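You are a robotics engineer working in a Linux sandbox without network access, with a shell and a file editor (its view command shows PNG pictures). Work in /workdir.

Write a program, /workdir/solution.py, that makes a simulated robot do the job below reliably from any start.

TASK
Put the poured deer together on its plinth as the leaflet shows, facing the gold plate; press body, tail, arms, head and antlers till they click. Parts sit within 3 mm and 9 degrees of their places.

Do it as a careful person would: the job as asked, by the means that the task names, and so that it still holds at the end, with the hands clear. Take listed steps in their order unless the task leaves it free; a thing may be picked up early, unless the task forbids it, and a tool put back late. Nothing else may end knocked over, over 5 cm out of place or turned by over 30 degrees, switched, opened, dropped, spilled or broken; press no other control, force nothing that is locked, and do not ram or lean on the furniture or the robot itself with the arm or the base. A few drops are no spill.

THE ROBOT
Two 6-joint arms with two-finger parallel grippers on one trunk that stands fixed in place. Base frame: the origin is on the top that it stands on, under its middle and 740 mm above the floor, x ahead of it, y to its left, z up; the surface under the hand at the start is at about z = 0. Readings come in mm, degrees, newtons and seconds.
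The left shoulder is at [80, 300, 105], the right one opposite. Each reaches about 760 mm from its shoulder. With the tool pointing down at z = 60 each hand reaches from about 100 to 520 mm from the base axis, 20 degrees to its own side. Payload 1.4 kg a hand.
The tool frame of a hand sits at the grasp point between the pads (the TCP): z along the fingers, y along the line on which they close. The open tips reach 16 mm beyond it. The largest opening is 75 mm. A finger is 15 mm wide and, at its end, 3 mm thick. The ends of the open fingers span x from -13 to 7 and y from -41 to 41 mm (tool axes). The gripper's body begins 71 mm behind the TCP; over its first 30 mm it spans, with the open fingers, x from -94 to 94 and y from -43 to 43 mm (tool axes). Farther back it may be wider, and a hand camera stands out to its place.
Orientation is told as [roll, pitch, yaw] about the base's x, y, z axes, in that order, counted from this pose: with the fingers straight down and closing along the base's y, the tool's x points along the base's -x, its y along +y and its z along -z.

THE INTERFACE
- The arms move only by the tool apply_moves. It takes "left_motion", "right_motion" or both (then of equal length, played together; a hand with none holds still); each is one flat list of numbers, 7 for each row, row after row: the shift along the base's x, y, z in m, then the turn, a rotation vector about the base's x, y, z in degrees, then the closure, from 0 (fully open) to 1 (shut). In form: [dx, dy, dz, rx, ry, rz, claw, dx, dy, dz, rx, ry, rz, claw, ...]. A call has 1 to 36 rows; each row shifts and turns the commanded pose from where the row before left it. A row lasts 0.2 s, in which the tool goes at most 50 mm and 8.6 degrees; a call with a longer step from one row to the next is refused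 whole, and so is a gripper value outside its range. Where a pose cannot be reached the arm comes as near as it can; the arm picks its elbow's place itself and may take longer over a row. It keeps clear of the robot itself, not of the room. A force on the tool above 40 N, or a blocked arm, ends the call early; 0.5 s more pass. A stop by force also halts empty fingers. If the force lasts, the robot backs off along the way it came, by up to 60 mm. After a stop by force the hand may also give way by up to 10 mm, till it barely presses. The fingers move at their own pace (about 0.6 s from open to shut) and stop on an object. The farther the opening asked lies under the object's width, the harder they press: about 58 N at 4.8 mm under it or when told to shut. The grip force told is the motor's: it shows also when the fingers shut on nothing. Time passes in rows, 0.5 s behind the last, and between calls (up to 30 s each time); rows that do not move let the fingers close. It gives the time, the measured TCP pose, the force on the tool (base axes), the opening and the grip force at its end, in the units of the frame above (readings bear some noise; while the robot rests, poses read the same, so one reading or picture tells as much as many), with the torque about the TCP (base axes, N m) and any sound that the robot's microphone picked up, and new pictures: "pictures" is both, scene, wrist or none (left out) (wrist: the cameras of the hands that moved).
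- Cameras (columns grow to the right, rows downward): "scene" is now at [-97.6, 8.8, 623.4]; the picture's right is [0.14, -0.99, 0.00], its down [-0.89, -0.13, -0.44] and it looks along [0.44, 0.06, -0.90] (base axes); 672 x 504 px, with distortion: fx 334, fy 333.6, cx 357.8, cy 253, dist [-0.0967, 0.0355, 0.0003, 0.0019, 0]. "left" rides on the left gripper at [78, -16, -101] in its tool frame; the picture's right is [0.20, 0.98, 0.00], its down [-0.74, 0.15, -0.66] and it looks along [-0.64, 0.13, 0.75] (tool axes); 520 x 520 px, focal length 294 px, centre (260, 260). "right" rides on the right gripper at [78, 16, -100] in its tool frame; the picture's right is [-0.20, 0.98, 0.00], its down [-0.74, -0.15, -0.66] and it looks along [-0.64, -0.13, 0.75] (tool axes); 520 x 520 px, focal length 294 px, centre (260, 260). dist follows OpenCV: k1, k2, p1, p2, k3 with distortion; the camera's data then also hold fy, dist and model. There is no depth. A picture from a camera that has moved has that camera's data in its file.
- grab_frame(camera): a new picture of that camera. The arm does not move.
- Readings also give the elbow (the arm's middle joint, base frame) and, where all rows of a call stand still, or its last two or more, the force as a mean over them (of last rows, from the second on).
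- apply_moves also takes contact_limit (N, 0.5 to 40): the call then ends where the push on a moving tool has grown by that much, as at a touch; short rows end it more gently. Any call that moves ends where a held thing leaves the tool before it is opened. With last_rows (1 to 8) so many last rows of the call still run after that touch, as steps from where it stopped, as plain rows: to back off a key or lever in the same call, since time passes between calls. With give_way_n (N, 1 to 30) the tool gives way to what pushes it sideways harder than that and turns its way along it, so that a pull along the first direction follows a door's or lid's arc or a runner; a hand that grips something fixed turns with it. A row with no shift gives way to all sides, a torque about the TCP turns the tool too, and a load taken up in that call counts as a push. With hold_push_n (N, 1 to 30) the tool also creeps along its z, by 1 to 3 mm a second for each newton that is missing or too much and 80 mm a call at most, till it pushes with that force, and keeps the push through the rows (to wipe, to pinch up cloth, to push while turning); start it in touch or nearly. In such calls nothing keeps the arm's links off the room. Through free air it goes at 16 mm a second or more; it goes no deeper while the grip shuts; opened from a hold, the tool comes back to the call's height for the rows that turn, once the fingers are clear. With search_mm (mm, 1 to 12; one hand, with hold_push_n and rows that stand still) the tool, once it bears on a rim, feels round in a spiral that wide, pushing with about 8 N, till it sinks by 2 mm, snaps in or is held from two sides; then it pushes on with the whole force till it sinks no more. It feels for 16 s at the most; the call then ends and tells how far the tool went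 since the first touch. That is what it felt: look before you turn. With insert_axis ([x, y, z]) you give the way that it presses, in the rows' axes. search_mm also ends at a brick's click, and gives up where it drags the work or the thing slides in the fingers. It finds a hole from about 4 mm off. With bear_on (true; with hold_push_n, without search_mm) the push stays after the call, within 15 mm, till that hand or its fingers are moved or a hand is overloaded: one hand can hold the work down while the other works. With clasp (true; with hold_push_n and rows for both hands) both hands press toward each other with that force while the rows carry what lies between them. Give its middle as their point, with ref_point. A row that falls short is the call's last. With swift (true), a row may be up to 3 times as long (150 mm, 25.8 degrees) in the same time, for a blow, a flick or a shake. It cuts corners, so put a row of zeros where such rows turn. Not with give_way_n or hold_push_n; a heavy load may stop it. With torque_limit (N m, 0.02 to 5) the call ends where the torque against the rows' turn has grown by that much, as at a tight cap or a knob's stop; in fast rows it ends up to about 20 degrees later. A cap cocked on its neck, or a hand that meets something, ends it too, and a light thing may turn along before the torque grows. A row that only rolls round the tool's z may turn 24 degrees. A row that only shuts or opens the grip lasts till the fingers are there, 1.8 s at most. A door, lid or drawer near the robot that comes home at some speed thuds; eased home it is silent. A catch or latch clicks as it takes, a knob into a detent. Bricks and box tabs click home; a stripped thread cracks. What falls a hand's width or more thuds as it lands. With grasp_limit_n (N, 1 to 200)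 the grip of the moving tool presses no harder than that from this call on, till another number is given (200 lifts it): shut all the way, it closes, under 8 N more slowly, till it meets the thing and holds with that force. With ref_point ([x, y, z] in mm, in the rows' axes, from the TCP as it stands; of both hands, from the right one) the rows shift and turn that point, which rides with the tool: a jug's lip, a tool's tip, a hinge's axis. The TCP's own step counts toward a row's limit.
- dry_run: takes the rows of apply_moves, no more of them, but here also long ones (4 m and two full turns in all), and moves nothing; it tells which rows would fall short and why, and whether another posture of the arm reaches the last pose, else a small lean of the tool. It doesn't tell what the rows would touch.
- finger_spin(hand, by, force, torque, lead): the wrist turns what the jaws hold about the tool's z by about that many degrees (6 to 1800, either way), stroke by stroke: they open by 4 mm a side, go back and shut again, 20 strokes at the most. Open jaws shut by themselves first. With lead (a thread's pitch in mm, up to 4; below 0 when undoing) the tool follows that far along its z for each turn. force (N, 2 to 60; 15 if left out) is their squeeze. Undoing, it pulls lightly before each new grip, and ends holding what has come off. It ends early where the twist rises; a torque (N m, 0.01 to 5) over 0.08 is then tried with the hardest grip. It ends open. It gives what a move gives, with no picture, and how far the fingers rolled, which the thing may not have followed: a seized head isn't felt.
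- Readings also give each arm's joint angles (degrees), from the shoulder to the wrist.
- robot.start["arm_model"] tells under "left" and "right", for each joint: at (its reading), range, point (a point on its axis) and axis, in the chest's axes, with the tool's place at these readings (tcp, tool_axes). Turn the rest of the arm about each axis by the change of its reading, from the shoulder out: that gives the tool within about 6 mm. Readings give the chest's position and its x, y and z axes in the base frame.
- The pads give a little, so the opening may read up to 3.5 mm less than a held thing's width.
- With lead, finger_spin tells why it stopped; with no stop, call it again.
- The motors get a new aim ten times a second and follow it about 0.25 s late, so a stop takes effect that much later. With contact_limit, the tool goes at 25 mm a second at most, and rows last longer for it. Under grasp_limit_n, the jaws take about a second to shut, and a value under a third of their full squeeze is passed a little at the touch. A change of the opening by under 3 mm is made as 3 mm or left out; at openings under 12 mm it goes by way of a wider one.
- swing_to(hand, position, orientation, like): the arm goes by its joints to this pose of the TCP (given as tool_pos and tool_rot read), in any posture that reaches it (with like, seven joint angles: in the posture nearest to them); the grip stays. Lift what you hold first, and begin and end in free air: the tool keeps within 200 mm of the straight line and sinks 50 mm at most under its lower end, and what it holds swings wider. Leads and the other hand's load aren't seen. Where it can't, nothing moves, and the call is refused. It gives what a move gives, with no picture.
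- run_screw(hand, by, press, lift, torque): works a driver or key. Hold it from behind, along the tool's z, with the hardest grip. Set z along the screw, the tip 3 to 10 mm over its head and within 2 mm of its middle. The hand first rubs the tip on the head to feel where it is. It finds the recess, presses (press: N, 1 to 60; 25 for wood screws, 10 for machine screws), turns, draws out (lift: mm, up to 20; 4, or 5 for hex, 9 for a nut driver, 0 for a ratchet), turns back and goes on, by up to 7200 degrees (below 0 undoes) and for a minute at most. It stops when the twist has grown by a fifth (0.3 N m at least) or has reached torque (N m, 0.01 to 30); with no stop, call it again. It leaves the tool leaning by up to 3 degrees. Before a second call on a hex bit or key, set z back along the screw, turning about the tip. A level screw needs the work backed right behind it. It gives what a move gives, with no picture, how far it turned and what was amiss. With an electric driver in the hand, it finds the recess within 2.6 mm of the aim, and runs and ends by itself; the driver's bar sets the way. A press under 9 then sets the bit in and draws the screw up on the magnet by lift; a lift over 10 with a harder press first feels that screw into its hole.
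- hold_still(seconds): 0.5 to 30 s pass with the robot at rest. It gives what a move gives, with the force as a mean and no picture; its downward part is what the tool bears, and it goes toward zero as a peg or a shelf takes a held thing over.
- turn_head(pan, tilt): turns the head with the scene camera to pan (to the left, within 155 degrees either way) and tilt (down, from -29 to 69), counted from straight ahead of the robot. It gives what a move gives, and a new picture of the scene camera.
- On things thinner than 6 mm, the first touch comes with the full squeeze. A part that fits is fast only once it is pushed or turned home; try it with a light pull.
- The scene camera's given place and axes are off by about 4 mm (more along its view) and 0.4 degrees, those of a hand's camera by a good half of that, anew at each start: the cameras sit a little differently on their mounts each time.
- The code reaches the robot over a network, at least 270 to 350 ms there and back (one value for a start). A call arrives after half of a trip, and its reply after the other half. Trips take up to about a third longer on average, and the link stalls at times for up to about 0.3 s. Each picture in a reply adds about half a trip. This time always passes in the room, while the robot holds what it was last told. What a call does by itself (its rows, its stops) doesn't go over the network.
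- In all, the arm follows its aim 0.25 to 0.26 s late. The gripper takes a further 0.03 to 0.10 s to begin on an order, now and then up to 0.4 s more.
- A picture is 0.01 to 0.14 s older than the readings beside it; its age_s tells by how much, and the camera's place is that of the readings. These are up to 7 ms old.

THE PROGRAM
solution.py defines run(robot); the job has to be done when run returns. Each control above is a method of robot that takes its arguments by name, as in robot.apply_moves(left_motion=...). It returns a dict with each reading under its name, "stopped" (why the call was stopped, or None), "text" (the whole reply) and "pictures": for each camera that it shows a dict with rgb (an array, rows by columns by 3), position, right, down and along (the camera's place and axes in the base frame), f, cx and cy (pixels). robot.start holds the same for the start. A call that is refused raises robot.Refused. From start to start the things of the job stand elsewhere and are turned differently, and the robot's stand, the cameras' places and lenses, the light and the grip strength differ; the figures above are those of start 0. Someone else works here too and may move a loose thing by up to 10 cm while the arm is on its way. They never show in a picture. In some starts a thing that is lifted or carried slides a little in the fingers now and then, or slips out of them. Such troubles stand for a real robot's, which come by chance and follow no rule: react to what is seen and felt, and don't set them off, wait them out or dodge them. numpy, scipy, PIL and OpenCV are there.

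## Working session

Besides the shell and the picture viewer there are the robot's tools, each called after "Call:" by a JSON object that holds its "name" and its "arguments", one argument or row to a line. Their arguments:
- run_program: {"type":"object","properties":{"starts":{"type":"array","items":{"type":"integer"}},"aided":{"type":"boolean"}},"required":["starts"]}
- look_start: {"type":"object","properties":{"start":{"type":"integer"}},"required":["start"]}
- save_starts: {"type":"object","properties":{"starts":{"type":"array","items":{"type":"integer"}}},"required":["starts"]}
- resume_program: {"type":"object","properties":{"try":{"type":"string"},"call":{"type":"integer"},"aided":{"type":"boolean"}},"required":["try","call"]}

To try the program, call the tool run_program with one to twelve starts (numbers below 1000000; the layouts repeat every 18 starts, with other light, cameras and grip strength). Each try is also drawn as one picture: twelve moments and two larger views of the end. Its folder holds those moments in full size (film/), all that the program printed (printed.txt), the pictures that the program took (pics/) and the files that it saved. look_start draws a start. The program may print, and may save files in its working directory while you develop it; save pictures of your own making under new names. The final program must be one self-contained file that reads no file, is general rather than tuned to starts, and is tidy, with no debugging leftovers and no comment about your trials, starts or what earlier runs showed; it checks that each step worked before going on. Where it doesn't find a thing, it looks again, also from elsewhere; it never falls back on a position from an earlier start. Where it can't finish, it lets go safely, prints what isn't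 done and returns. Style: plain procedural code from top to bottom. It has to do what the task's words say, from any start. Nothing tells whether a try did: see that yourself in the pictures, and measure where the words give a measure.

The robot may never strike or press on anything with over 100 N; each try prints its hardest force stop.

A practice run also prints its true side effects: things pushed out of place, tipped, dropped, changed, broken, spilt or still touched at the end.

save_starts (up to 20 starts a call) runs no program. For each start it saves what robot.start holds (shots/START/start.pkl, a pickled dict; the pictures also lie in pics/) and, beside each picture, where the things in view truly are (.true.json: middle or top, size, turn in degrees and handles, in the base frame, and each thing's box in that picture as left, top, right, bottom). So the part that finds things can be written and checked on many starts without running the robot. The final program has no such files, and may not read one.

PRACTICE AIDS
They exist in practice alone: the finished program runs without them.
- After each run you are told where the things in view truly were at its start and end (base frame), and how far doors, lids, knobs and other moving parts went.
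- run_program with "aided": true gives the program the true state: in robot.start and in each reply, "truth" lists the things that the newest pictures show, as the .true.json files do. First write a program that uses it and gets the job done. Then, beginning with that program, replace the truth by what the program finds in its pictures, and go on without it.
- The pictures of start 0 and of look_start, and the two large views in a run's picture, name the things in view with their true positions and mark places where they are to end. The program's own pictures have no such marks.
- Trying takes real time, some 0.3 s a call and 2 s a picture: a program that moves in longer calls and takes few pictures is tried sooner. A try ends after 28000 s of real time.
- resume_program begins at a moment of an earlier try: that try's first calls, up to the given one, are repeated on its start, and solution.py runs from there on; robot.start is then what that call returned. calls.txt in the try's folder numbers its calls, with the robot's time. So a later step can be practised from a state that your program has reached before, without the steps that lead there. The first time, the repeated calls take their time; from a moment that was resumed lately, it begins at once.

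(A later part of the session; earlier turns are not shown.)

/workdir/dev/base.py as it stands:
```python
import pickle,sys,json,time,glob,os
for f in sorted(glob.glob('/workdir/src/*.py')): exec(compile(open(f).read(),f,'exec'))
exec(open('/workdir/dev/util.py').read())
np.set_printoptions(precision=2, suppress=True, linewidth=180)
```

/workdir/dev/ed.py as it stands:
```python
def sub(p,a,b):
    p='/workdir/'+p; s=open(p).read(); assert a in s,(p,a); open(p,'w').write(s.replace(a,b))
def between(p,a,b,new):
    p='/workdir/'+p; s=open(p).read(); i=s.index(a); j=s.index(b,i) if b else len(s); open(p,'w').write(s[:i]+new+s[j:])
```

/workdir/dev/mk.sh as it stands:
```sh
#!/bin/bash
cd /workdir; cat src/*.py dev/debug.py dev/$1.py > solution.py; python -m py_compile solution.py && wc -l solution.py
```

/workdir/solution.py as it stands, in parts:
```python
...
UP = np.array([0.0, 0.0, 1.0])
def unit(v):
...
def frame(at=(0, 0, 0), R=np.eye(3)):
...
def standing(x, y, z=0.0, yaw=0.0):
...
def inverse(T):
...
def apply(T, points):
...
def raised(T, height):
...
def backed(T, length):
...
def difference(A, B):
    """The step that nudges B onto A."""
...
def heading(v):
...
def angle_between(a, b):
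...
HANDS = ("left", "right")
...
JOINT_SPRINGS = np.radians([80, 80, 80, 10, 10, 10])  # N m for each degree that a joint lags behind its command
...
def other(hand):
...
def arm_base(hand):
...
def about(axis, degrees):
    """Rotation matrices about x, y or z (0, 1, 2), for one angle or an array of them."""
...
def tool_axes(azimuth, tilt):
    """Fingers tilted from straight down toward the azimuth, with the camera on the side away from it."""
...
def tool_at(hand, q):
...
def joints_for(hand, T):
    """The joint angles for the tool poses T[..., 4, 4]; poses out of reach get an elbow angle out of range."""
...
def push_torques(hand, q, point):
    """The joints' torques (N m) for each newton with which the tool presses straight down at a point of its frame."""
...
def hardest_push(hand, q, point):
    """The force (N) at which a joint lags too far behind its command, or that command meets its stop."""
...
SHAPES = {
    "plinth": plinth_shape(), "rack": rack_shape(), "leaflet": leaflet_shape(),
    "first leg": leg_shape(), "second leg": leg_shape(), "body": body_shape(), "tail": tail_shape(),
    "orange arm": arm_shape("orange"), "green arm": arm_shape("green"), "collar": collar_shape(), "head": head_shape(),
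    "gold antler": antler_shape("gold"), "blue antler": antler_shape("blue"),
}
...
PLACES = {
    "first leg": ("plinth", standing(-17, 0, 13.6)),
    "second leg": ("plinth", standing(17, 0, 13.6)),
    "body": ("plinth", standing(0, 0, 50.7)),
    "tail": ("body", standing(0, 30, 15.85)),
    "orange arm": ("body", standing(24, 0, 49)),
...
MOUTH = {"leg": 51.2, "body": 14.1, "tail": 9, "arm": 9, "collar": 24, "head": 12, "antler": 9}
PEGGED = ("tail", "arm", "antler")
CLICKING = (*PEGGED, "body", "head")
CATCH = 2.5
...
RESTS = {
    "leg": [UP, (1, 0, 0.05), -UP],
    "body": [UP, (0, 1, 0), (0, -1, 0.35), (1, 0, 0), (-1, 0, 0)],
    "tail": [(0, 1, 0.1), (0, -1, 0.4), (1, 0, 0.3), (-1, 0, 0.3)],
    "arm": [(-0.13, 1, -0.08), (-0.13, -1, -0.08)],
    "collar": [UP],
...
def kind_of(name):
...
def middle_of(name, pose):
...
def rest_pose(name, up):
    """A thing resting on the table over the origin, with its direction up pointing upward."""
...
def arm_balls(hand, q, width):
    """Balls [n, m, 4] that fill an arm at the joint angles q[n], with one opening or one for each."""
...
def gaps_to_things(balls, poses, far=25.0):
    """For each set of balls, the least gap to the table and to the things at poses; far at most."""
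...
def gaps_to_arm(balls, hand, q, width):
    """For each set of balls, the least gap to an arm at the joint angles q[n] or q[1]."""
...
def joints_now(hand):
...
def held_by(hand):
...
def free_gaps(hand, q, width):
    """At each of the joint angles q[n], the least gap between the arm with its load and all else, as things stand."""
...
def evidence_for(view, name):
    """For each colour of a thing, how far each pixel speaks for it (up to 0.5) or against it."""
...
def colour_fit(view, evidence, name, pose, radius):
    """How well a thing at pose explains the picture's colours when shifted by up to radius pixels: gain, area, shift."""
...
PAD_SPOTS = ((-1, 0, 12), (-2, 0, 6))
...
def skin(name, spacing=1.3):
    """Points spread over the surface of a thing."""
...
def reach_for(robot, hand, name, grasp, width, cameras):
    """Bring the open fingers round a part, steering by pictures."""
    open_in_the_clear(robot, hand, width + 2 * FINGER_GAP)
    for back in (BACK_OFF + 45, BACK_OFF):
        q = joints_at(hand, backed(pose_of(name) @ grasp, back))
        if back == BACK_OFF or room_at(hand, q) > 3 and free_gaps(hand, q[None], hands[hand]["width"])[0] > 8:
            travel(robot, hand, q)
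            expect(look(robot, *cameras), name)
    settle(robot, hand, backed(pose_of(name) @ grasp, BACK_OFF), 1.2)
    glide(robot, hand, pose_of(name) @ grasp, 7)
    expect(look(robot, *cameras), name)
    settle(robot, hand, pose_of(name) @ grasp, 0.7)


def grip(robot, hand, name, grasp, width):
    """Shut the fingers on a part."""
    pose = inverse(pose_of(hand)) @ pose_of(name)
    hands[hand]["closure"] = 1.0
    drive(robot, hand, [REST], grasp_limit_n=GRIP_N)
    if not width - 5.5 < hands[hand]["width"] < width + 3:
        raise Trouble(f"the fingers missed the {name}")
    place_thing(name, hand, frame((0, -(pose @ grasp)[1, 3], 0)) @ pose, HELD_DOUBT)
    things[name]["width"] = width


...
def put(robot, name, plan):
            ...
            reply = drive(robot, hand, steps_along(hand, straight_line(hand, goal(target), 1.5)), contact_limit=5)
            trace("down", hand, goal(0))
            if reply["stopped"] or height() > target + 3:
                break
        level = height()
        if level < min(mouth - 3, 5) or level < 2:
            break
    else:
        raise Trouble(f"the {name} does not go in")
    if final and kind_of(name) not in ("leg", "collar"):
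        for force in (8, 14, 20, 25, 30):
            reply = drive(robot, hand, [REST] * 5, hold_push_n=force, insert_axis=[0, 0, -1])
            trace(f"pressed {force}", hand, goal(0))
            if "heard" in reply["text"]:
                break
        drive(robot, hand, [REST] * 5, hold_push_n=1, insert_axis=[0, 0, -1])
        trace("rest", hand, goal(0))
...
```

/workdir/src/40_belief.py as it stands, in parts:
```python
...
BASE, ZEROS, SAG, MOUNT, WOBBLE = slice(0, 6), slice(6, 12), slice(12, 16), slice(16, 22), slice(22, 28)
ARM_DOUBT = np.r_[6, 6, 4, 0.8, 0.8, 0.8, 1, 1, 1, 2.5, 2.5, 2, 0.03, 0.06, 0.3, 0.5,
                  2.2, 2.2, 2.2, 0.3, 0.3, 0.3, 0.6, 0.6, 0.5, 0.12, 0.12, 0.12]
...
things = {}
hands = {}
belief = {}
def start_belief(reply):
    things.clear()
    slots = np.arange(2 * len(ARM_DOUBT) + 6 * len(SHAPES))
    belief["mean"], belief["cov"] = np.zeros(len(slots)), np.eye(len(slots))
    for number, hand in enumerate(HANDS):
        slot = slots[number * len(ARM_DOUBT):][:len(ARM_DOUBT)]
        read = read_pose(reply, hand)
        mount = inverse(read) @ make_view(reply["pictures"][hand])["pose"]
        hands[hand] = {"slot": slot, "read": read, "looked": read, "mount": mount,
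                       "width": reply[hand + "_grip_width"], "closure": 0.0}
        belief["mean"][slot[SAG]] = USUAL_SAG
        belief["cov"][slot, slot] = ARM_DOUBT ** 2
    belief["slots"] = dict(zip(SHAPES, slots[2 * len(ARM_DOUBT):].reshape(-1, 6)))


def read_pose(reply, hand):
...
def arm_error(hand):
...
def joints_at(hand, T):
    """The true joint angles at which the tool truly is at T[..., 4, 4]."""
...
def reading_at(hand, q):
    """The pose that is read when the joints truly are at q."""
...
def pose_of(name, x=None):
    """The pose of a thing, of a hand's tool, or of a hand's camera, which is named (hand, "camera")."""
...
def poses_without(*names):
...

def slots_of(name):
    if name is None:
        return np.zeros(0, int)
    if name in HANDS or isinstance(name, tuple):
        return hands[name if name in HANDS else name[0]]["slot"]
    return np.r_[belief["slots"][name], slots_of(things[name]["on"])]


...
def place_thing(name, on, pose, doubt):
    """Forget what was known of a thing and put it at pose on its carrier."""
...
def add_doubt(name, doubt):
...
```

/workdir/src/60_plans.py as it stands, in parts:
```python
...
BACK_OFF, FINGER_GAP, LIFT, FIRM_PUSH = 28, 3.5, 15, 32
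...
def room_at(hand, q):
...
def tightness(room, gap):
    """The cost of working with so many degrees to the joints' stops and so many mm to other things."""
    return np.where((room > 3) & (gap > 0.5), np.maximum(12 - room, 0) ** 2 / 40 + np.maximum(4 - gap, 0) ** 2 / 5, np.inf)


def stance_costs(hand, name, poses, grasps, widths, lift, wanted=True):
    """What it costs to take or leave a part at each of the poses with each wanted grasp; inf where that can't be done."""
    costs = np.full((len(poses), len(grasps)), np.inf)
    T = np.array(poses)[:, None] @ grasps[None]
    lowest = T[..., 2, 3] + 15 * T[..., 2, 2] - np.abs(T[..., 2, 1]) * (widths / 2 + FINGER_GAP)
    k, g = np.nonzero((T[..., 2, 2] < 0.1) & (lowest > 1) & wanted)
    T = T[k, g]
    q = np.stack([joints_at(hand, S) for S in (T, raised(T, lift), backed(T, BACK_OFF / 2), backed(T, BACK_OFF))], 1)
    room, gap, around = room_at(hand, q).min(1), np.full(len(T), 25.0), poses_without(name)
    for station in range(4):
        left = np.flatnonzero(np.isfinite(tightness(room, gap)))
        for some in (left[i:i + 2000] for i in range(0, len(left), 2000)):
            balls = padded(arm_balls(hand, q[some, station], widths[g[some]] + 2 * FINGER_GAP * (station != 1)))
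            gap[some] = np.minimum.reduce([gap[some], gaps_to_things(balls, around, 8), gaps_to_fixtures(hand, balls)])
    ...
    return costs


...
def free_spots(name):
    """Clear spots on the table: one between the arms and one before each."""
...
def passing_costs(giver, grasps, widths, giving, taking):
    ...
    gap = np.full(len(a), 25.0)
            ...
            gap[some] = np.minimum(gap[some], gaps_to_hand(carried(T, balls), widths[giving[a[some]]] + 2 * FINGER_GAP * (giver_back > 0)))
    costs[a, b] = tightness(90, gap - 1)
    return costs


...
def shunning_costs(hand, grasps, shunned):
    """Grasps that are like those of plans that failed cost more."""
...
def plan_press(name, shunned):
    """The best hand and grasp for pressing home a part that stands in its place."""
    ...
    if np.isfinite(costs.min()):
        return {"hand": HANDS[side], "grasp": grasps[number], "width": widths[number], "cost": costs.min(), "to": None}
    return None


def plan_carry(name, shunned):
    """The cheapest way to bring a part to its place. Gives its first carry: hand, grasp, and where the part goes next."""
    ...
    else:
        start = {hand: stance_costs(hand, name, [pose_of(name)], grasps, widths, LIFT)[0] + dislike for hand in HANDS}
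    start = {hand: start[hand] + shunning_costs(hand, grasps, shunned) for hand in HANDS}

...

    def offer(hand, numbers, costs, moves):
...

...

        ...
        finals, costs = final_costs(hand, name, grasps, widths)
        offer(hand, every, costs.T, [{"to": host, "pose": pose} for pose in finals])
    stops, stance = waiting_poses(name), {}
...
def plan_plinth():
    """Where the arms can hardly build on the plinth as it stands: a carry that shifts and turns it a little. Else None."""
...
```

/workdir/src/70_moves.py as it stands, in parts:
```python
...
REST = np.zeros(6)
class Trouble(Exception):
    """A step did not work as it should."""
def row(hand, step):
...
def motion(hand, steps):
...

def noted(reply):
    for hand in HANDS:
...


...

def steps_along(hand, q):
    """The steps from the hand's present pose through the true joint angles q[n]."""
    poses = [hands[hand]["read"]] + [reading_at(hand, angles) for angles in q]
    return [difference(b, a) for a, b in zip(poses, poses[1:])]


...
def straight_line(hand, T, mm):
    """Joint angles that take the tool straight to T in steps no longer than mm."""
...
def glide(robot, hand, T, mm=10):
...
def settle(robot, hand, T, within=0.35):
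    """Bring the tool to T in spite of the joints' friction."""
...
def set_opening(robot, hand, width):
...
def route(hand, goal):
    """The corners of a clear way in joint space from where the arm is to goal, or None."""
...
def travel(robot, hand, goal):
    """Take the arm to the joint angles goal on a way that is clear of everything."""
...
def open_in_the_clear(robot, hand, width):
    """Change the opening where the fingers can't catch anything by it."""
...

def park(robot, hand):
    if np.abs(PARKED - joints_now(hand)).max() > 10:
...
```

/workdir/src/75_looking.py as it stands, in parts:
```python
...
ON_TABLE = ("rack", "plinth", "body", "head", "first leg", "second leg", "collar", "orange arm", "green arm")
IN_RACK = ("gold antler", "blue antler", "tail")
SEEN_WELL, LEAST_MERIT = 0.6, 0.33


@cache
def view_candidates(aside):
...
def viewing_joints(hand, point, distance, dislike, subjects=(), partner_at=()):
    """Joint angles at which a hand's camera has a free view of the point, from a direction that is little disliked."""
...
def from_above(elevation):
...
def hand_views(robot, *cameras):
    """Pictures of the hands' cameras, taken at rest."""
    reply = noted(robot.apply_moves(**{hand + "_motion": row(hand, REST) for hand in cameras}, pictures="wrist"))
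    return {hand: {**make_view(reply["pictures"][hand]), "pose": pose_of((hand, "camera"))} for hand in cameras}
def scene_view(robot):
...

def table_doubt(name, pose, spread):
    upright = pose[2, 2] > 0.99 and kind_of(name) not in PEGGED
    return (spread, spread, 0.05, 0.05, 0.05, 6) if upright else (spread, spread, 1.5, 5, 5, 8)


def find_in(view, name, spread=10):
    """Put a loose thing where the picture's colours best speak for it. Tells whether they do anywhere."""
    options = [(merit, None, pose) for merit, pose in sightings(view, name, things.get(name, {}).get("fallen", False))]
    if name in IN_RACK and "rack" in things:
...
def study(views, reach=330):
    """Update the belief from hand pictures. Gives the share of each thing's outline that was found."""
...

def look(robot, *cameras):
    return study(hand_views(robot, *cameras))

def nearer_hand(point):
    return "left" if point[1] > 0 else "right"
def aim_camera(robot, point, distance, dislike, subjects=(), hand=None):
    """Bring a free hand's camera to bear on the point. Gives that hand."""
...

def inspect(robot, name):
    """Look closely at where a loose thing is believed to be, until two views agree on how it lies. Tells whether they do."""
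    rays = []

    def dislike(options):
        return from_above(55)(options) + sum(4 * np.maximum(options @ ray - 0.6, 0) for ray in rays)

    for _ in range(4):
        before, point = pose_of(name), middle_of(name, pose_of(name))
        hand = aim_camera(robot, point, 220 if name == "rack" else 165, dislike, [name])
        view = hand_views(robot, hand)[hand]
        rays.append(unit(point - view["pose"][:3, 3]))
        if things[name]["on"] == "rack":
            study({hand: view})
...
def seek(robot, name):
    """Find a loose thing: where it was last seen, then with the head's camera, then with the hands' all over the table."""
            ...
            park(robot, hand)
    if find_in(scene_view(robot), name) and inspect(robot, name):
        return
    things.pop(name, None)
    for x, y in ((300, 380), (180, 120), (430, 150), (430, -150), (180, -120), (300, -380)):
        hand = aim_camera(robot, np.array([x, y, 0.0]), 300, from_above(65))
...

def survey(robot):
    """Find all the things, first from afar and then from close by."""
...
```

```bash
cd /workdir && python - <<'E'
exec(open('/workdir/dev/ed.py').read())
# ---- plans
sub('src/60_plans.py','''    return np.where((room > 3) & (gap > 0.5), np.maximum(12 - room, 0) ** 2 / 40 + np.maximum(4 - gap, 0) ** 2 / 5, np.inf)
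''','''    costs = np.maximum(12 - room, 0) ** 2 / 40 + np.maximum(4 - gap, 0) ** 2 / 5 + 12 * np.maximum(0.5 - gap, 0)
    return np.where((room > 3) & (gap > -0.6), costs, np.inf)
''')
sub('src/60_plans.py','''    costs[a, b] = tightness(90, gap - 1)
''','''    costs[a, b] = np.where(gap > 1.5, tightness(90, gap - 1), np.inf)
''')
sub('src/60_plans.py','''def stance_costs(hand, name, poses''','''def lift_for(name):
    """How far a part has to be lifted to come free."""
    return MOUTH[kind_of(name)] + 6 if things[name]["on"] in things else LIFT


def stance_costs(hand, name, poses''')
sub('src/60_plans.py','''grasps, widths, LIFT)[0] + dislike for hand in HANDS}
    start =''','''grasps, widths, lift_for(name))[0] + dislike for hand in HANDS}
    start =''')
sub('src/60_plans.py','''        offer(hand, every, costs.T, [{"to": host''','''        offer(hand, every, (costs + shunning_costs(hand, grasps, shunned)).T, [{"to": host''')
sub('src/60_plans.py','''        return {"hand": HANDS[side], "grasp": grasps[number], "width": widths[number], "cost": costs.min(), "to": None}
    return None''','''        return {"hand": HANDS[side], "grasp": grasps[number], "width": widths[number], "cost": costs.min()}
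    return None''')

# ---- belief
sub('src/40_belief.py','''    belief["slots"] = dict(zip(SHAPES, slots[2 * len(ARM_DOUBT):].reshape(-1, 6)))
''','''    belief["slots"] = dict(zip(SHAPES, slots[2 * len(ARM_DOUBT):].reshape(-1, 6)))
    belief["clicks"] = 0
''')
sub('src/40_belief.py','''def slots_of(name):''','''def bottom_of(name):
    """The thing that carries the named one and is carried by no other thing."""
    return bottom_of(things[name]["on"]) if things[name]["on"] in things else name


def slots_of(name):''')

# ---- moves
between('src/70_moves.py','def noted(reply):','def steps_along','''def mark_fallen(name):
    """Guess that a part lies on the table under where it was."""
    x, y, _ = middle_of(name, pose_of(name))
    things[name].update(fallen=True, fell_from=pose_of(name))
    place_thing(name, None, standing(x, y) @ rest_pose(name, RESTS.get(kind_of(name), [UP])[0]), np.ones(6))


def play(robot, **order):
    """Play rows, and note what the robot then reads, has heard and still holds."""
    try:
        reply = robot.apply_moves(**order)
    except robot.Refused as refusal:
        raise Trouble(f"a move was refused: {refusal}") from None
    belief["clicks"] += "snap" in str(reply.get("heard"))
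    for hand in HANDS:
        hands[hand]["read"], hands[hand]["width"] = read_pose(reply, hand), reply[hand + "_grip_width"]
    for hand in HANDS:
        name = held_by(hand)
        if name and hands[hand]["width"] < 1.5:
            mark_fallen(name)
            raise Trouble(f"the {name} has slipped out of the {hand} hand")
    return reply


def drive(robot, hand, steps, **options):
    """Play rows that each shift and turn the hand by one of the steps."""
    return play(robot, **motion(hand, steps), **options)


''')
sub('src/70_moves.py','''    poses = [hands[hand]["read"]] + [reading_at(hand, angles) for angles in q]
    return [difference(b, a) for a, b in zip(poses, poses[1:])]
''','''    return steps_through([hands[hand]["read"]] + [reading_at(hand, angles) for angles in q])
''')
sub('src/70_moves.py','''def steps_along(hand, q):''','''def steps_through(poses):
    return [difference(b, a) for a, b in zip(poses, poses[1:])]


def steps_along(hand, q):''')
sub('src/70_moves.py','''def park(robot, hand):''','''def back_away(robot, hand):
    """Draw the fingers straight back until they are clear."""
    backs = np.arange(4, 80, 4)
    q = joints_at(hand, np.array([backed(pose_of(hand), back) for back in backs]))
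    gaps = np.where(room_at(hand, q) > 0.5, free_gaps(hand, q, hands[hand]["width"]), -np.inf)
    possible = np.minimum.accumulate(np.where(backs > BACK_OFF, gaps, np.inf)) > 1
    best = np.argmax(np.where(possible, np.minimum(gaps, 13) + 100 * np.minimum(backs, BACK_OFF), -np.inf))
    glide(robot, hand, backed(pose_of(hand), backs[best]), 7)


def park(robot, hand):''')

# ---- looking
sub('src/75_looking.py','''    reply = noted(robot.apply_moves(**{hand + "_motion": row(hand, REST) for hand in cameras}, pictures="wrist"))''',
 '''    reply = play(robot, **{hand + "_motion": row(hand, REST) for hand in cameras}, pictures="wrist")''')
sub('src/75_looking.py','''SEEN_WELL, LEAST_MERIT = 0.6, 0.33
''','''SEEN_WELL, LEAST_MERIT = 0.6, 0.33
HELD_DOUBT = np.array([1, 0.4, 1, 2, 3, 2])
MOVED_DOUBT = np.array([3, 3, 0, 0, 0, 3])
''')
between('src/75_looking.py','def table_doubt','def find_in','''def table_doubt(name, pose, spread):
    if things.get(name, {}).get("fallen"):
        return spread, spread, 4, 10, 10, 10
    upright = pose[2, 2] > 0.99 and kind_of(name) not in PEGGED
    return (spread, spread, 0.05, 0.05, 0.05, 6) if upright else (spread, spread, 1.5, 5, 5, 8)


''')
between('src/75_looking.py','def look(robot','def nearer_hand','''def refit_held(view, hand, name):
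    """Turn a part that may have slid in the fingers to where its colours show in the hand's picture."""
    evidence, pad = evidence_for(view, name), frame(PAD_SPOTS[0])
    poses = [pad @ frame(R=about(1, angle)) @ inverse(pad) @ things[name]["pose"] for angle in range(-50, 51, 10)]
    gains = [colour_fit(view, evidence, name, pose_of(hand) @ pose, 25)[0] for pose in poses]
    place_thing(name, hand, poses[np.argmax(gains)], (4, 0.5, 4, 3, 7, 3))


def look(robot, *cameras):
    """Take pictures with the hands' cameras and study them."""
    views = hand_views(robot, *cameras)
    loads = {hand: held_by(hand) for hand in cameras if held_by(hand)}
    for name in loads.values():
        add_doubt(name, 0.2 * HELD_DOUBT)
    seen = study(views)
    for hand, name in loads.items():
        if name not in seen:
            refit_held(views[hand], hand, name)
            seen = study(views)
    return seen


def expect(seen, *names):
    for name in names:
        if name is not None and name not in seen:
            raise Trouble(f"the {name} is not where it should be")


''')
sub('src/75_looking.py','''def inspect(robot, name):
    """Look closely at where a loose thing is believed to be, until two views agree on how it lies. Tells whether they do."""
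    rays = []

    def dislike(options):
        return from_above(55)(options) + sum(4 * np.maximum(options @ ray - 0.6, 0) for ray in rays)

    for _ in range(4):
        before, point = pose_of(name), middle_of(name, pose_of(name))
        hand = aim_camera(robot, point, 220 if name == "rack" else 165, dislike, [name])
        view = hand_views(robot, hand)[hand]
        rays.append(unit(point - view["pose"][:3, 3]))
''','''def close_view(robot, name, elevation, rays):
    """A hand's picture of where a thing is believed to be, from a direction unlike the rays, to which that is added."""
    def dislike(options):
        return from_above(elevation)(options) + sum(4 * np.maximum(options @ ray - 0.6, 0) for ray in rays)

    point = middle_of(name, pose_of(name))
    riders = [thing for thing in things if bottom_of(thing) == bottom_of(name)]
    hand = aim_camera(robot, point, {"rack": 270, "plinth": 200}.get(name, 165), dislike, riders)
    view = hand_views(robot, hand)[hand]
    rays.append(unit(point - view["pose"][:3, 3]))
    return hand, view


def confirm(robot, name):
    """Tells whether a thing is about where it is believed to be."""
    rays = []
    for _ in range(2):
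        hand, view = close_view(robot, name, 35, rays)
        add_doubt(bottom_of(name), MOVED_DOUBT)
        if study({hand: view}).get(name, 0) > SEEN_WELL:
            return True
    return False


def inspect(robot, name):
    """Look closely at where a loose thing is believed to be, until two views agree on how it lies. Tells whether they do."""
    rays = []
    for _ in range(4):
        before = pose_of(name)
        hand, view = close_view(robot, name, 55, rays)
''')
sub('src/75_looking.py','''    if find_in(scene_view(robot), name) and inspect(robot, name):
        return
    things.pop(name, None)
    for x''','''    if find_in(scene_view(robot), name) and inspect(robot, name):
        return
    for x''')
sub('src/75_looking.py','''def survey(robot):''','''def seek_with_load(robot, name):
    seek(robot, name)
    for part in [part for part in things if name == "rack" == things[part]["on"]]:
        seek(robot, part)


def check_table(robot):
    """Find anew the loose things that the head's camera does not see in their places."""
    view = scene_view(robot)
    for name in [name for name in ON_TABLE if things[name]["on"] is None]:
        gain, area, _ = colour_fit(view, evidence_for(view, name), name, pose_of(name), 7)
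        if -np.inf < gain < -0.15 * area:
            find_in(view, name)
            seek_with_load(robot, name)


def survey(robot):''')
E
cat > src/80_handling.py <<'E'
# ---------------------------------------------------------------- handling parts

GRIP_N, FULL_GRIP, TOUCH_N = 40, 200, 5
PUSHES = (12, 17, 22, 27, 32, 36)
SEATED_DOUBT = (0.25, 0.25, 0.25, 0.7, 0.7, 1.5)
LET_GO_DOUBT = (1, 1, 1.5, 3, 3, 3)
FEELERS = ((0, 0), (0, 0), (1.2, 0), (-1.2, 0), (0, 1.2), (0, -1.2))


def reach_for(robot, hand, name, grasp, width, cameras):
    """Bring the open fingers round a part, steering by pictures."""
    open_in_the_clear(robot, hand, width + 2 * FINGER_GAP)
    add_doubt(bottom_of(name), HELD_DOUBT / 2 if things[name]["on"] in HANDS else MOVED_DOUBT)
    for back in (BACK_OFF + 45, BACK_OFF):
        q = joints_at(hand, backed(pose_of(name) @ grasp, back))
        if back == BACK_OFF or room_at(hand, q) > 3 and free_gaps(hand, q[None], hands[hand]["width"])[0] > 8:
            travel(robot, hand, q)
            expect(look(robot, *cameras), name)
    settle(robot, hand, backed(pose_of(name) @ grasp, BACK_OFF), 1.2)
    glide(robot, hand, pose_of(name) @ grasp, 7)
    expect(look(robot, *cameras), name)
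    settle(robot, hand, pose_of(name) @ grasp, 0.7)


def grip(robot, hand, name, grasp, width):
    """Shut the fingers on a part."""
    pose = inverse(pose_of(hand)) @ pose_of(name)
    hands[hand]["closure"] = 1.0
    drive(robot, hand, [REST], grasp_limit_n=GRIP_N)
    if not max(width - 5.5, 2) < hands[hand]["width"] < width + 3:
        set_opening(robot, hand, max(width, hands[hand]["width"]) + 2 * FINGER_GAP)
        raise Trouble(f"the fingers missed the {name}")
    place_thing(name, hand, frame((0, -(pose @ grasp)[1, 3], 0)) @ pose, HELD_DOUBT)
    things[name].update(width=width, fallen=False)


def let_go(robot, hand, width):
    set_opening(robot, hand, width + 2 * FINGER_GAP)
    back_away(robot, hand)


def pick(robot, name, plan):
    hand, lift = plan["hand"], lift_for(name)
    park(robot, other(hand))
    reach_for(robot, hand, name, plan["grasp"], plan["width"], [hand])
    grip(robot, hand, name, plan["grasp"], plan["width"])
    glide(robot, hand, raised(pose_of(hand), lift + 2), 5)
    expect(look(robot, hand), name)


def hand_over(robot, name, plan):
    giver, taker = plan["hand"], plan["to"]
    park(robot, taker)
    travel(robot, giver, joints_at(giver, plan["pose"] @ plan["grasp"]))
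    reach_for(robot, taker, name, plan["hold"], plan["span"], HANDS)
    grip(robot, taker, name, plan["hold"], plan["span"])
    let_go(robot, giver, plan["width"])
    expect(look(robot, *HANDS), name)


def hidden_shares(hand, name, rays):
    """For each of the rays, the share of a held part that other things or its hand hide from that side."""
    points = apply(pose_of(name), skin(name)[::len(skin(name)) // 40])
    sight = points[None, :, None] - rays[:, None, None] * np.arange(3, 90, 3)[:, None]
    sight = np.concatenate([sight, np.zeros(sight.shape[:3] + (1,))], -1).reshape(-1, sight.shape[2], 4)
    gaps = np.minimum(gaps_to_things(sight, poses_without(name), 2), gaps_to_arm(sight, hand, joints_now(hand)[None], hands[hand]["width"]))
    return (gaps < 0).reshape(len(rays), -1).mean(1)


def post_watcher(robot, hand, name, on, poses):
    """Bring the other hand's camera to watch a part from the side while the hand goes through the poses. Gives the cameras."""
    point, own = pose_of(name)[:3, 3] - 4 * UP, pose_of((hand, "camera"))[:3, 3]
    sides = np.array([about(2, azimuth) @ about(1, dip)[:, 0] for azimuth in range(0, 360, 12) for dip in (14, 26, 40, 55)])
    hidden = hidden_shares(hand, name, sides)

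    def dislike(rays):
        shunned = 2 * (rays @ unit(point - own)) ** 2 + 1.5 * (rays @ poses[0][:3, 1]) ** 2
        return from_above(22)(rays) + shunned + 5 * hidden[np.argmax(rays @ sides.T, 1)]

    q = viewing_joints(other(hand), point, 150, dislike, [name, on], [joints_at(hand, T) for T in poses])
    if q is None or route(other(hand), q) is None:
        return [hand]
    travel(robot, other(hand), q)
    return list(HANDS)


def lower(robot, hand, goal):
    """Lower the hand through the poses goal(height) until it meets resistance. Gives the height that is left."""
    level = (pose_of(hand) - goal(0))[2, 3]
    while True:
        target = level - 12 if level > 17 else -6
        reply = drive(robot, hand, steps_along(hand, straight_line(hand, goal(target), 1.5)), contact_limit=TOUCH_N)
        before, level = level, (pose_of(hand) - goal(0))[2, 3]
        if reply["stopped"]:
            return level
        if target < 0 or level > before - 6:
            drive(robot, hand, [np.r_[0, 0, max(level - target - 2, 0), 0, 0, 0]])
            return level


def insert(robot, hand, name, goal, level, deep_enough, cameras):
    """Line a held part up over its place by pictures and lower it in; where it sticks, try again a little aside."""
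    for feeler in FEELERS:
        aside = frame(pose_of(name)[:3, :2] @ feeler * (1, 1, 0))
        for _ in range(3):
            settle(robot, hand, aside @ goal(level + 3), 0.6)
            expect(look(robot, *cameras), name)
            if np.linalg.norm(difference(aside @ goal(level + 3), pose_of(hand))[:2]) < 1:
                break
        level = lower(robot, hand, lambda height: aside @ goal(height))
        if level < deep_enough:
            return
    raise Trouble(f"the {name} does not go in")


def press(robot, hand, name):
    """Press a held part straight down in its place, harder and harder, until it clicks.

    The joints are springs: to press with a force, each is told to go on by as much as that force bends it.
    """
    park(robot, other(hand))
    q, point = joints_for(hand, hands[hand]["read"]), things[name]["pose"][:3, 3]
    torques = push_torques(hand, q, point)
    flex = np.r_[0, arm_error(hand)[SAG] * torques[1:5], 0]

    def ramp(first, last, rows):
        angles = q + np.linspace(first, last, rows + 1)[:, None] * (torques / JOINT_SPRINGS + flex)
        return drive(robot, hand, steps_through(tool_at(hand, angles)), grasp_limit_n=FULL_GRIP)

    pushes = np.unique(np.minimum([0, *PUSHES], hardest_push(hand, q, point)))
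    for before, force in zip(pushes, pushes[1:]):
        if ramp(before, force, 5)["stopped"]:
            return
        drift = apply(hands[hand]["read"], point) - apply(tool_at(hand, q + force * flex), point)
        if has_clicked(name) or np.hypot(*drift[:2]) > 6:
            break
    ramp(force, 2, 10)


def has_clicked(name):
    return belief["clicks"] > things[name].get("clicks before", np.inf)


def leave(robot, hand, name, on, cameras):
    """Let go of a part that has been set down, and see how it stands."""
    width = things[name]["width"]
    add_doubt(name, HELD_DOUBT)
    if on:
        add_doubt(bottom_of(on), MOVED_DOUBT / 2)
    look(robot, *cameras)
    place_thing(name, on, inverse(pose_of(on)) @ pose_of(name), LET_GO_DOUBT)
    let_go(robot, hand, width)
    add_doubt(bottom_of(name), MOVED_DOUBT / 2)
    expect(look(robot, *cameras), name)


def put(robot, name, plan):
    """Set a held part down on the table, in the rack or in its place."""
    hand, on, pose = plan["hand"], plan["to"], plan["pose"]
    mouth = MOUTH[kind_of(name)] if on else 0
    clicking = kind_of(name) in CLICKING and on == PLACES[name][0]
    seat = PLACES[name][1] if clicking else pose

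    def goal(height):
        return raised(pose_of(on) @ seat, height) @ inverse(things[name]["pose"])

    park(robot, other(hand))
    add_doubt(name, HELD_DOUBT / 2)
    if on:
        add_doubt(bottom_of(on), MOVED_DOUBT)
    for height in (mouth + 45, mouth + 7):
        q = joints_at(hand, goal(height))
        if height == mouth + 7 or room_at(hand, q) > 3 and free_gaps(hand, q[None], hands[hand]["width"])[0] > 12:
            travel(robot, hand, q)
            expect(look(robot, hand), name, on)
    lowest = arm_balls(hand, joints_at(hand, goal(CATCH * clicking))[None], hands[hand]["width"])
    if gaps_to_things(lowest, poses_without(name))[0] < -1:
        raise Trouble(f"the {name} has slid too far in the fingers")
    cameras = [hand]
    if on:
        cameras = post_watcher(robot, hand, name, on, [*map(goal, np.linspace(mouth + 7, 0, 3)), backed(goal(0), BACK_OFF)])
    if clicking:
        things[name]["clicks before"] = belief["clicks"]
    insert(robot, hand, name, goal, mouth, CATCH + 2.5 if clicking or not on else 2, cameras)
    if clicking and np.allclose(pose, seat) and not has_clicked(name):
        press(robot, hand, name)
        cameras = [hand]
    leave(robot, hand, name, on, cameras)
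    if on is None and pose[2, 2] > 0.99:
        place_thing(name, None, standing(*pose_of(name)[:2, 3], 0, heading(pose_of(name)[:3, 0])), table_doubt(name, pose, 2))


def press_home(robot, name, plan):
    """Take a new hold of a part that stands in its place, and press it."""
    hand, host = plan["hand"], things[name]["on"]
    park(robot, other(hand))
    reach_for(robot, hand, name, plan["grasp"], plan["width"], [hand])
    grip(robot, hand, name, plan["grasp"], plan["width"])
    press(robot, hand, name)
    leave(robot, hand, name, host, [hand])


def lay_down(robot, hand):
    """Set what a hand holds down on a clear spot, whichever way up it hangs."""
    name = held_by(hand)
    corners, width = apply(things[name]["pose"], SHAPES[name]["corners"]), things[name]["width"]
    park(robot, other(hand))
    for tilt, spot in product((0, 25, 50), free_spots(name)):
        T = frame((*spot, 0), tool_axes(heading(spot - arm_base(hand)[:2]), tilt))
        T = raised(T, -min(apply(T, corners)[:, 2].min(), apply(T, (0, 0, 16))[2]))
        q = joints_at(hand, np.array([raised(T, LIFT), raised(T, -6), backed(T, BACK_OFF)]))
        if room_at(hand, q).min() > 4 and free_gaps(hand, q[:1], width + 2 * FINGER_GAP)[0] > 8:
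            travel(robot, hand, q[0])
            lower(robot, hand, lambda height: raised(T, height))
            mark_fallen(name)
            let_go(robot, hand, width)
            return
    raise Trouble(f"there is no room to put the {name} down")
E
cat > src/90_job.py <<'E'
# ---------------------------------------------------------------- the job

MOST_STEPS, MOST_TROUBLES = 30, 10


def misfit(name, pose):
    """How far a part at pose is from its place: mm aside, mm too high, and degrees."""
    place = pose_of(PLACES[name][0]) @ PLACES[name][1]
    step = difference(pose, place)
    angle = angle_between(pose[:3, 2], UP) if kind_of(name) == "leg" else np.linalg.norm(step[3:])
    return np.hypot(*step[:2]), step[2], angle


def is_home(name):
    if things[name]["on"] != PLACES[name][0]:
        return False
    aside, high, angle = misfit(name, pose_of(name))
    return has_clicked(name) if kind_of(name) in CLICKING else aside < 2 and high < 2 and angle < 5


def awaits_press(name):
    if things[name]["on"] != PLACES[name][0] or kind_of(name) not in CLICKING:
        return False
    aside, high, angle = misfit(name, pose_of(name))
    return aside < 3 and high < CATCH + 3 and angle < 15


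def free_hands(robot):
    """Take both hands out of whatever they are close to."""
    for hand in HANDS:
        drive(robot, hand, [REST] * 3)
    for hand in HANDS:
        name = held_by(hand)
        if name in PLACES and has_clicked(name):
            place_thing(name, *PLACES[name], SEATED_DOUBT)
            let_go(robot, hand, things[name]["width"])
        elif free_gaps(hand, joints_now(hand)[None], hands[hand]["width"])[0] < 4 and not name:
            back_away(robot, hand)
    for hand in filter(held_by, HANDS):
        q = joints_at(hand, np.array([raised(pose_of(hand), height) for height in range(0, 64, 4)]))
        clear = (free_gaps(hand, q, hands[hand]["width"]) > 6) | (room_at(hand, q) < 2)
        if not clear[0]:
            glide(robot, hand, raised(pose_of(hand), 4 * np.argmax(np.r_[clear, True])), 4)


def recover(robot, name):
    """After a step has gone wrong: free the hands, and make sure of where the part and its place are."""
    free_hands(robot)
    for hand in HANDS:
        park(robot, hand)
    check_table(robot)
    for thing in dict.fromkeys(("plinth", bottom_of(name))):
        if thing in ("plinth", "rack") and things[thing]["on"] is None and not confirm(robot, thing):
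            seek_with_load(robot, thing)
    if things[name]["on"] in HANDS:
        add_doubt(name, HELD_DOUBT)
        expect(look(robot, things[name]["on"]), name)
        return
    fell_from = things[name].pop("fell_from", None)
    if fell_from is not None and name in PLACES and misfit(name, fell_from)[0] < 5:
        place_thing(name, PLACES[name][0], raised(PLACES[name][1], CATCH / 2), LET_GO_DOUBT)
    if things[name]["on"] is None and things[name].get("fallen") or not confirm(robot, name):
        things[name]["fallen"] = things[name].get("fallen") or things[name]["on"] is not None
        seek(robot, name)


def carry_on(robot, name, plan):
    """Do the first stretch of a plan."""
    holder = things[name]["on"]
    if plan is None and holder in HANDS:
        lay_down(robot, holder)
        seek(robot, name)
    elif plan is None:
        raise Trouble(f"there is no way to take hold of the {name}")
    elif "to" not in plan:
        press_home(robot, name, plan)
    elif holder not in HANDS:
        pick(robot, name, plan)
    elif plan["to"] in HANDS:
        hand_over(robot, name, plan)
    else:
        put(robot, name, plan)


def bring(robot, name):
    """Bring a part home, step by step, planning anew from what is seen after each."""
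    shunned, troubles, unsure = [], 0, False
    for step in range(MOST_STEPS):
        plan = None
        try:
            if unsure and not is_home(name):
                recover(robot, name)
            elif unsure:
                free_hands(robot)
            elif step == 0:
                check_table(robot)
            unsure = False
            if is_home(name):
                place_thing(name, PLACES[name][0], PLACES[name][1] if kind_of(name) != "collar" else things[name]["pose"], SEATED_DOUBT)
                return
            plan = plan_press(name, shunned) if awaits_press(name) else plan_carry(name, shunned)
            carry_on(robot, name, plan)
        except Trouble as trouble:
            print(f"{name}: {trouble}")
            shunned, troubles, unsure = shunned + [plan] * (plan is not None), troubles + 1, True
            if troubles == MOST_TROUBLES:
                break
    raise Trouble(f"the {name} could not be brought home")


def shift_plinth(robot):
    """Move the plinth a little where the arms could hardly build on it as it stands."""
    plan = plan_plinth()
    if plan is None:
        return
    try:
        pick(robot, "plinth", plan)
        put(robot, "plinth", plan)
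    except Trouble as trouble:
        print(f"plinth: {trouble}")
        recover(robot, "plinth")
        if things["plinth"]["on"] in HANDS:
            put(robot, "plinth", plan)


def withdraw(robot):
    """Put down what the hands still hold and take them out of the way."""
    try:
        free_hands(robot)
        for hand in filter(held_by, HANDS):
            lay_down(robot, hand)
        for hand in HANDS:
            park(robot, hand)
    except Trouble as trouble:
        print(f"The hands could not be cleared: {trouble}.")


def run(robot):
    left = list(PLACES)
    try:
        survey(robot)
        shift_plinth(robot)
        while left:
            bring(robot, left[0])
            left.pop(0)
    except Trouble as trouble:
        print(f"Stopping: {trouble}.")
    withdraw(robot)
    print(f"Not done: {', '.join(left)}." if left else "The deer is put together.")
E
cat > dev/debug.py <<'E'
# ---- development hooks
import pickle as _pickle, time as _time, copy as _copy, traceback as _tb
np.set_printoptions(precision=1, suppress=True, linewidth=200)
DBG={'calls':0,'truth':[], 'log':[], 'reply':None,'t0':_time.time()}
_out=open('out.txt','w')
def say(*a): print(f"[{DBG['calls']}]",*a,file=_out,flush=True)
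import builtins as _b
def print(*a,**k):
    if 'file' not in k: say('!!',*a)
    _b.print(*a,**k)
class _Spy:
    def __init__(s,robot): s._r=robot; s.start=robot.start; s.Refused=robot.Refused
    def __getattr__(s,k):
        f=getattr(s._r,k)
        def g(**kw):
            r=f(**kw); DBG['calls']+=1
            if k=='apply_moves': DBG['reply']=r
            DBG.setdefault('moves',[]).append((DBG['calls'],k,kw,{a:b for a,b in r.items() if a not in ('pictures',)}))
            if r.get('truth'): DBG['truth']=r['truth']
            for c,p in (r.get('pictures') or {}).items(): DBG.setdefault('pics',{})[c]=(DBG['calls'],p)
            extra=[l for l in r['text'].split('\n') if not l.startswith(('truth','The true','picture','left_','right_','time_s','chest','head pan','left joints','right joints','stops so far')) and l.strip()]
            txt=' | '.join(extra).replace('the force on the tool changed by as much as was asked; the commanded pose now lies on the row\'s line, as far along as the tool got','touch')
            if k!='grab_frame' and txt : say('  ~',txt[:200])
            return r
        return g
def snapshot(): return _copy.deepcopy((things,hands,belief))
def restore(s):
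    for a,b in zip((things,hands,belief),_copy.deepcopy(s)): a.clear(); a.update(b)
def short(n): return n if n in HANDS else ''.join(w[:2] for w in n.split()) if ' ' in n else n[:4]
def _slim(s):
    s[2]['cov']=s[2]['cov'].astype(np.float64); return s
def hook(name,before=None,after=None):
    f=globals()[name]
    def g(*a,**k):
        x=before(*a,**k) if before else None
        r=f(*a,**k)
        if after: after(r,x,*a,**k)
        return r
    globals()[name]=g
def _after_study(met,before,views,*a,**k):
    DBG['log'].append({'call':DBG['calls'],'pics':{h:DBG['pics'][h] for h in views},'before':before,'after':snapshot(),'truth':DBG['truth'],'met':met})
    say('look',''.join(h[0] for h in views),' '.join(f'{short(n)}:{100*s:.0f}' for n,s in met.items()))
hook('study',lambda *a,**k:snapshot(),_after_study)
def _plan(p,t,name,shunned):
    if p is None: say('plan',name,None); return
    tilt=lambda P:int(angle_between((P@p['grasp'])[:3,2],-UP))
    say('plan',name,p['hand'],'to',p.get('to','PRESS'),round(p['cost'],1),'pad',apply(p['grasp'],(-1,0,9)).round(0),'tilt',tilt(pose_of(name)),
        tilt(pose_of(p['to'])@p['pose']) if p.get('to','left') not in HANDS else '',f'{_time.process_time()-t:.0f}s')
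for _n in ('plan_carry','plan_press'): hook(_n,lambda *a:_time.process_time(),_plan)
def _F(hand): return DBG['reply'].get(hand+'_force')
hook('lower',lambda robot,hand,goal:say('above',difference(pose_of(hand),goal(0))),lambda r,x,robot,hand,goal:say('down',difference(pose_of(hand),goal(0)),'F',_F(hand)))
hook('grip',lambda robot,hand,name,grasp,width:difference(pose_of(hand),pose_of(name)@grasp),lambda r,x,robot,hand,name,grasp,width:say('grip',name,x,round(width,1),hands[hand]['width']))
def _after_drive(r,x,robot,hand,steps,**k):
    if k.get('grasp_limit_n')==200: say('  press F',r.get(hand+'_force'),'w',hands[hand]['width'],'moved',difference(pose_of(hand),DBG['p0']))
hook('drive',None,_after_drive)
hook('press',lambda robot,hand,name:DBG.update(p0=pose_of(hand)))
hook('leave',None,lambda r,x,robot,hand,name,on,c:say('left',name,'on',on,difference(things[name]['pose'],PLACES[name][1]) if name in PLACES and on==PLACES[name][0] else ''))
hook('seek',lambda robot,name:say('seek',name))
hook('refit_held',lambda view,hand,name:things[name]['pose'].copy(),lambda r,x,view,hand,name:say('refit',name,difference(things[name]['pose'],x)))
def _scene(v,x,robot): DBG.setdefault('scenes',[]).append((DBG['calls'],snapshot(),{k:(cv2.imencode('.png',a)[1] if k=='rgb' else a) for k,a in DBG['pics']['scene'][1].items()}))
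hook('scene_view',None,_scene)
def dump():
    for e in DBG['log']:
        e['pics']={h:(c,{k:(cv2.imencode('.png',v)[1] if k=='rgb' else v) for k,v in p.items()}) for h,(c,p) in e['pics'].items()}
    _pickle.dump(DBG['log'],open('log.pkl','wb'))
    _pickle.dump(DBG['moves'],open('moves.pkl','wb'))
    _pickle.dump(DBG.get('scenes'),open('scenes.pkl','wb'))
    say('real time',int(_time.time()-DBG['t0']),'cpu',int(_time.process_time()))
E
cat > dev/full.py <<'E'
_run=run
def run(robot):
    try: _run(_Spy(robot))
    except Exception: say(_tb.format_exc()); raise
    finally: dump()
E
dev/mk.sh full; python -m pyflakes solution.py 2>/dev/null | head; df -h /workdir | tail -1; du -sh runs
```

```text
2248 solution.py
/dev/vda        252G  2.5G   79G   4% /
1.1G	runs
```

```bash
cd /workdir && python - <<'E'
exec(open('/workdir/dev/ed.py').read())
sub('src/90_job.py','''            if unsure and not is_home(name):
                recover(robot, name)
            elif unsure:
                free_hands(robot)
            elif step == 0:''','''            if unsure:
                recover(robot, name)
            elif step == 0:''')
sub('src/90_job.py','''    free_hands(robot)
    for hand in HANDS:
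        park(robot, hand)
    check_table(robot)
''','''    free_hands(robot)
    if has_clicked(name):
        return
    for hand in HANDS:
        park(robot, hand)
    check_table(robot)
''')
sub('src/80_handling.py','''    leave(robot, hand, name, host, [hand])
''','''    leave(robot, hand, name, host, [hand])
    if not has_clicked(name):
        raise Trouble(f"the {name} does not click")
''')
E
dev/mk.sh full; export OMP_NUM_THREADS=1 OPENBLAS_NUM_THREADS=1; (python dev/stats.py 3 > /tmp/s3.txt &  python dev/stats.py 10; wait; cat /tmp/s3.txt)
```

```text
2250 solution.py
10 6 bo(2) R29>30|ta(10) R0>r0 R29>30|orar(9) R16> L>30|grar(11) R10> L>30|co(2) L0>0|he(0) L9>9|goan FAIL|blan(16) R59> L>60^ pL30(1) 32
3 21->6 [ 38.   0. -22.] 14s bo(1) L14>14|ta(2) R14>14|orar(10) R16> L>29|grar(27) L21> R>39^ pL9(2)|co(2) L0>0|he(5) L0>t0 L9>9|goan(11) R0>r0 L19>19|blan(9) R0>r0 L29>29 43
```

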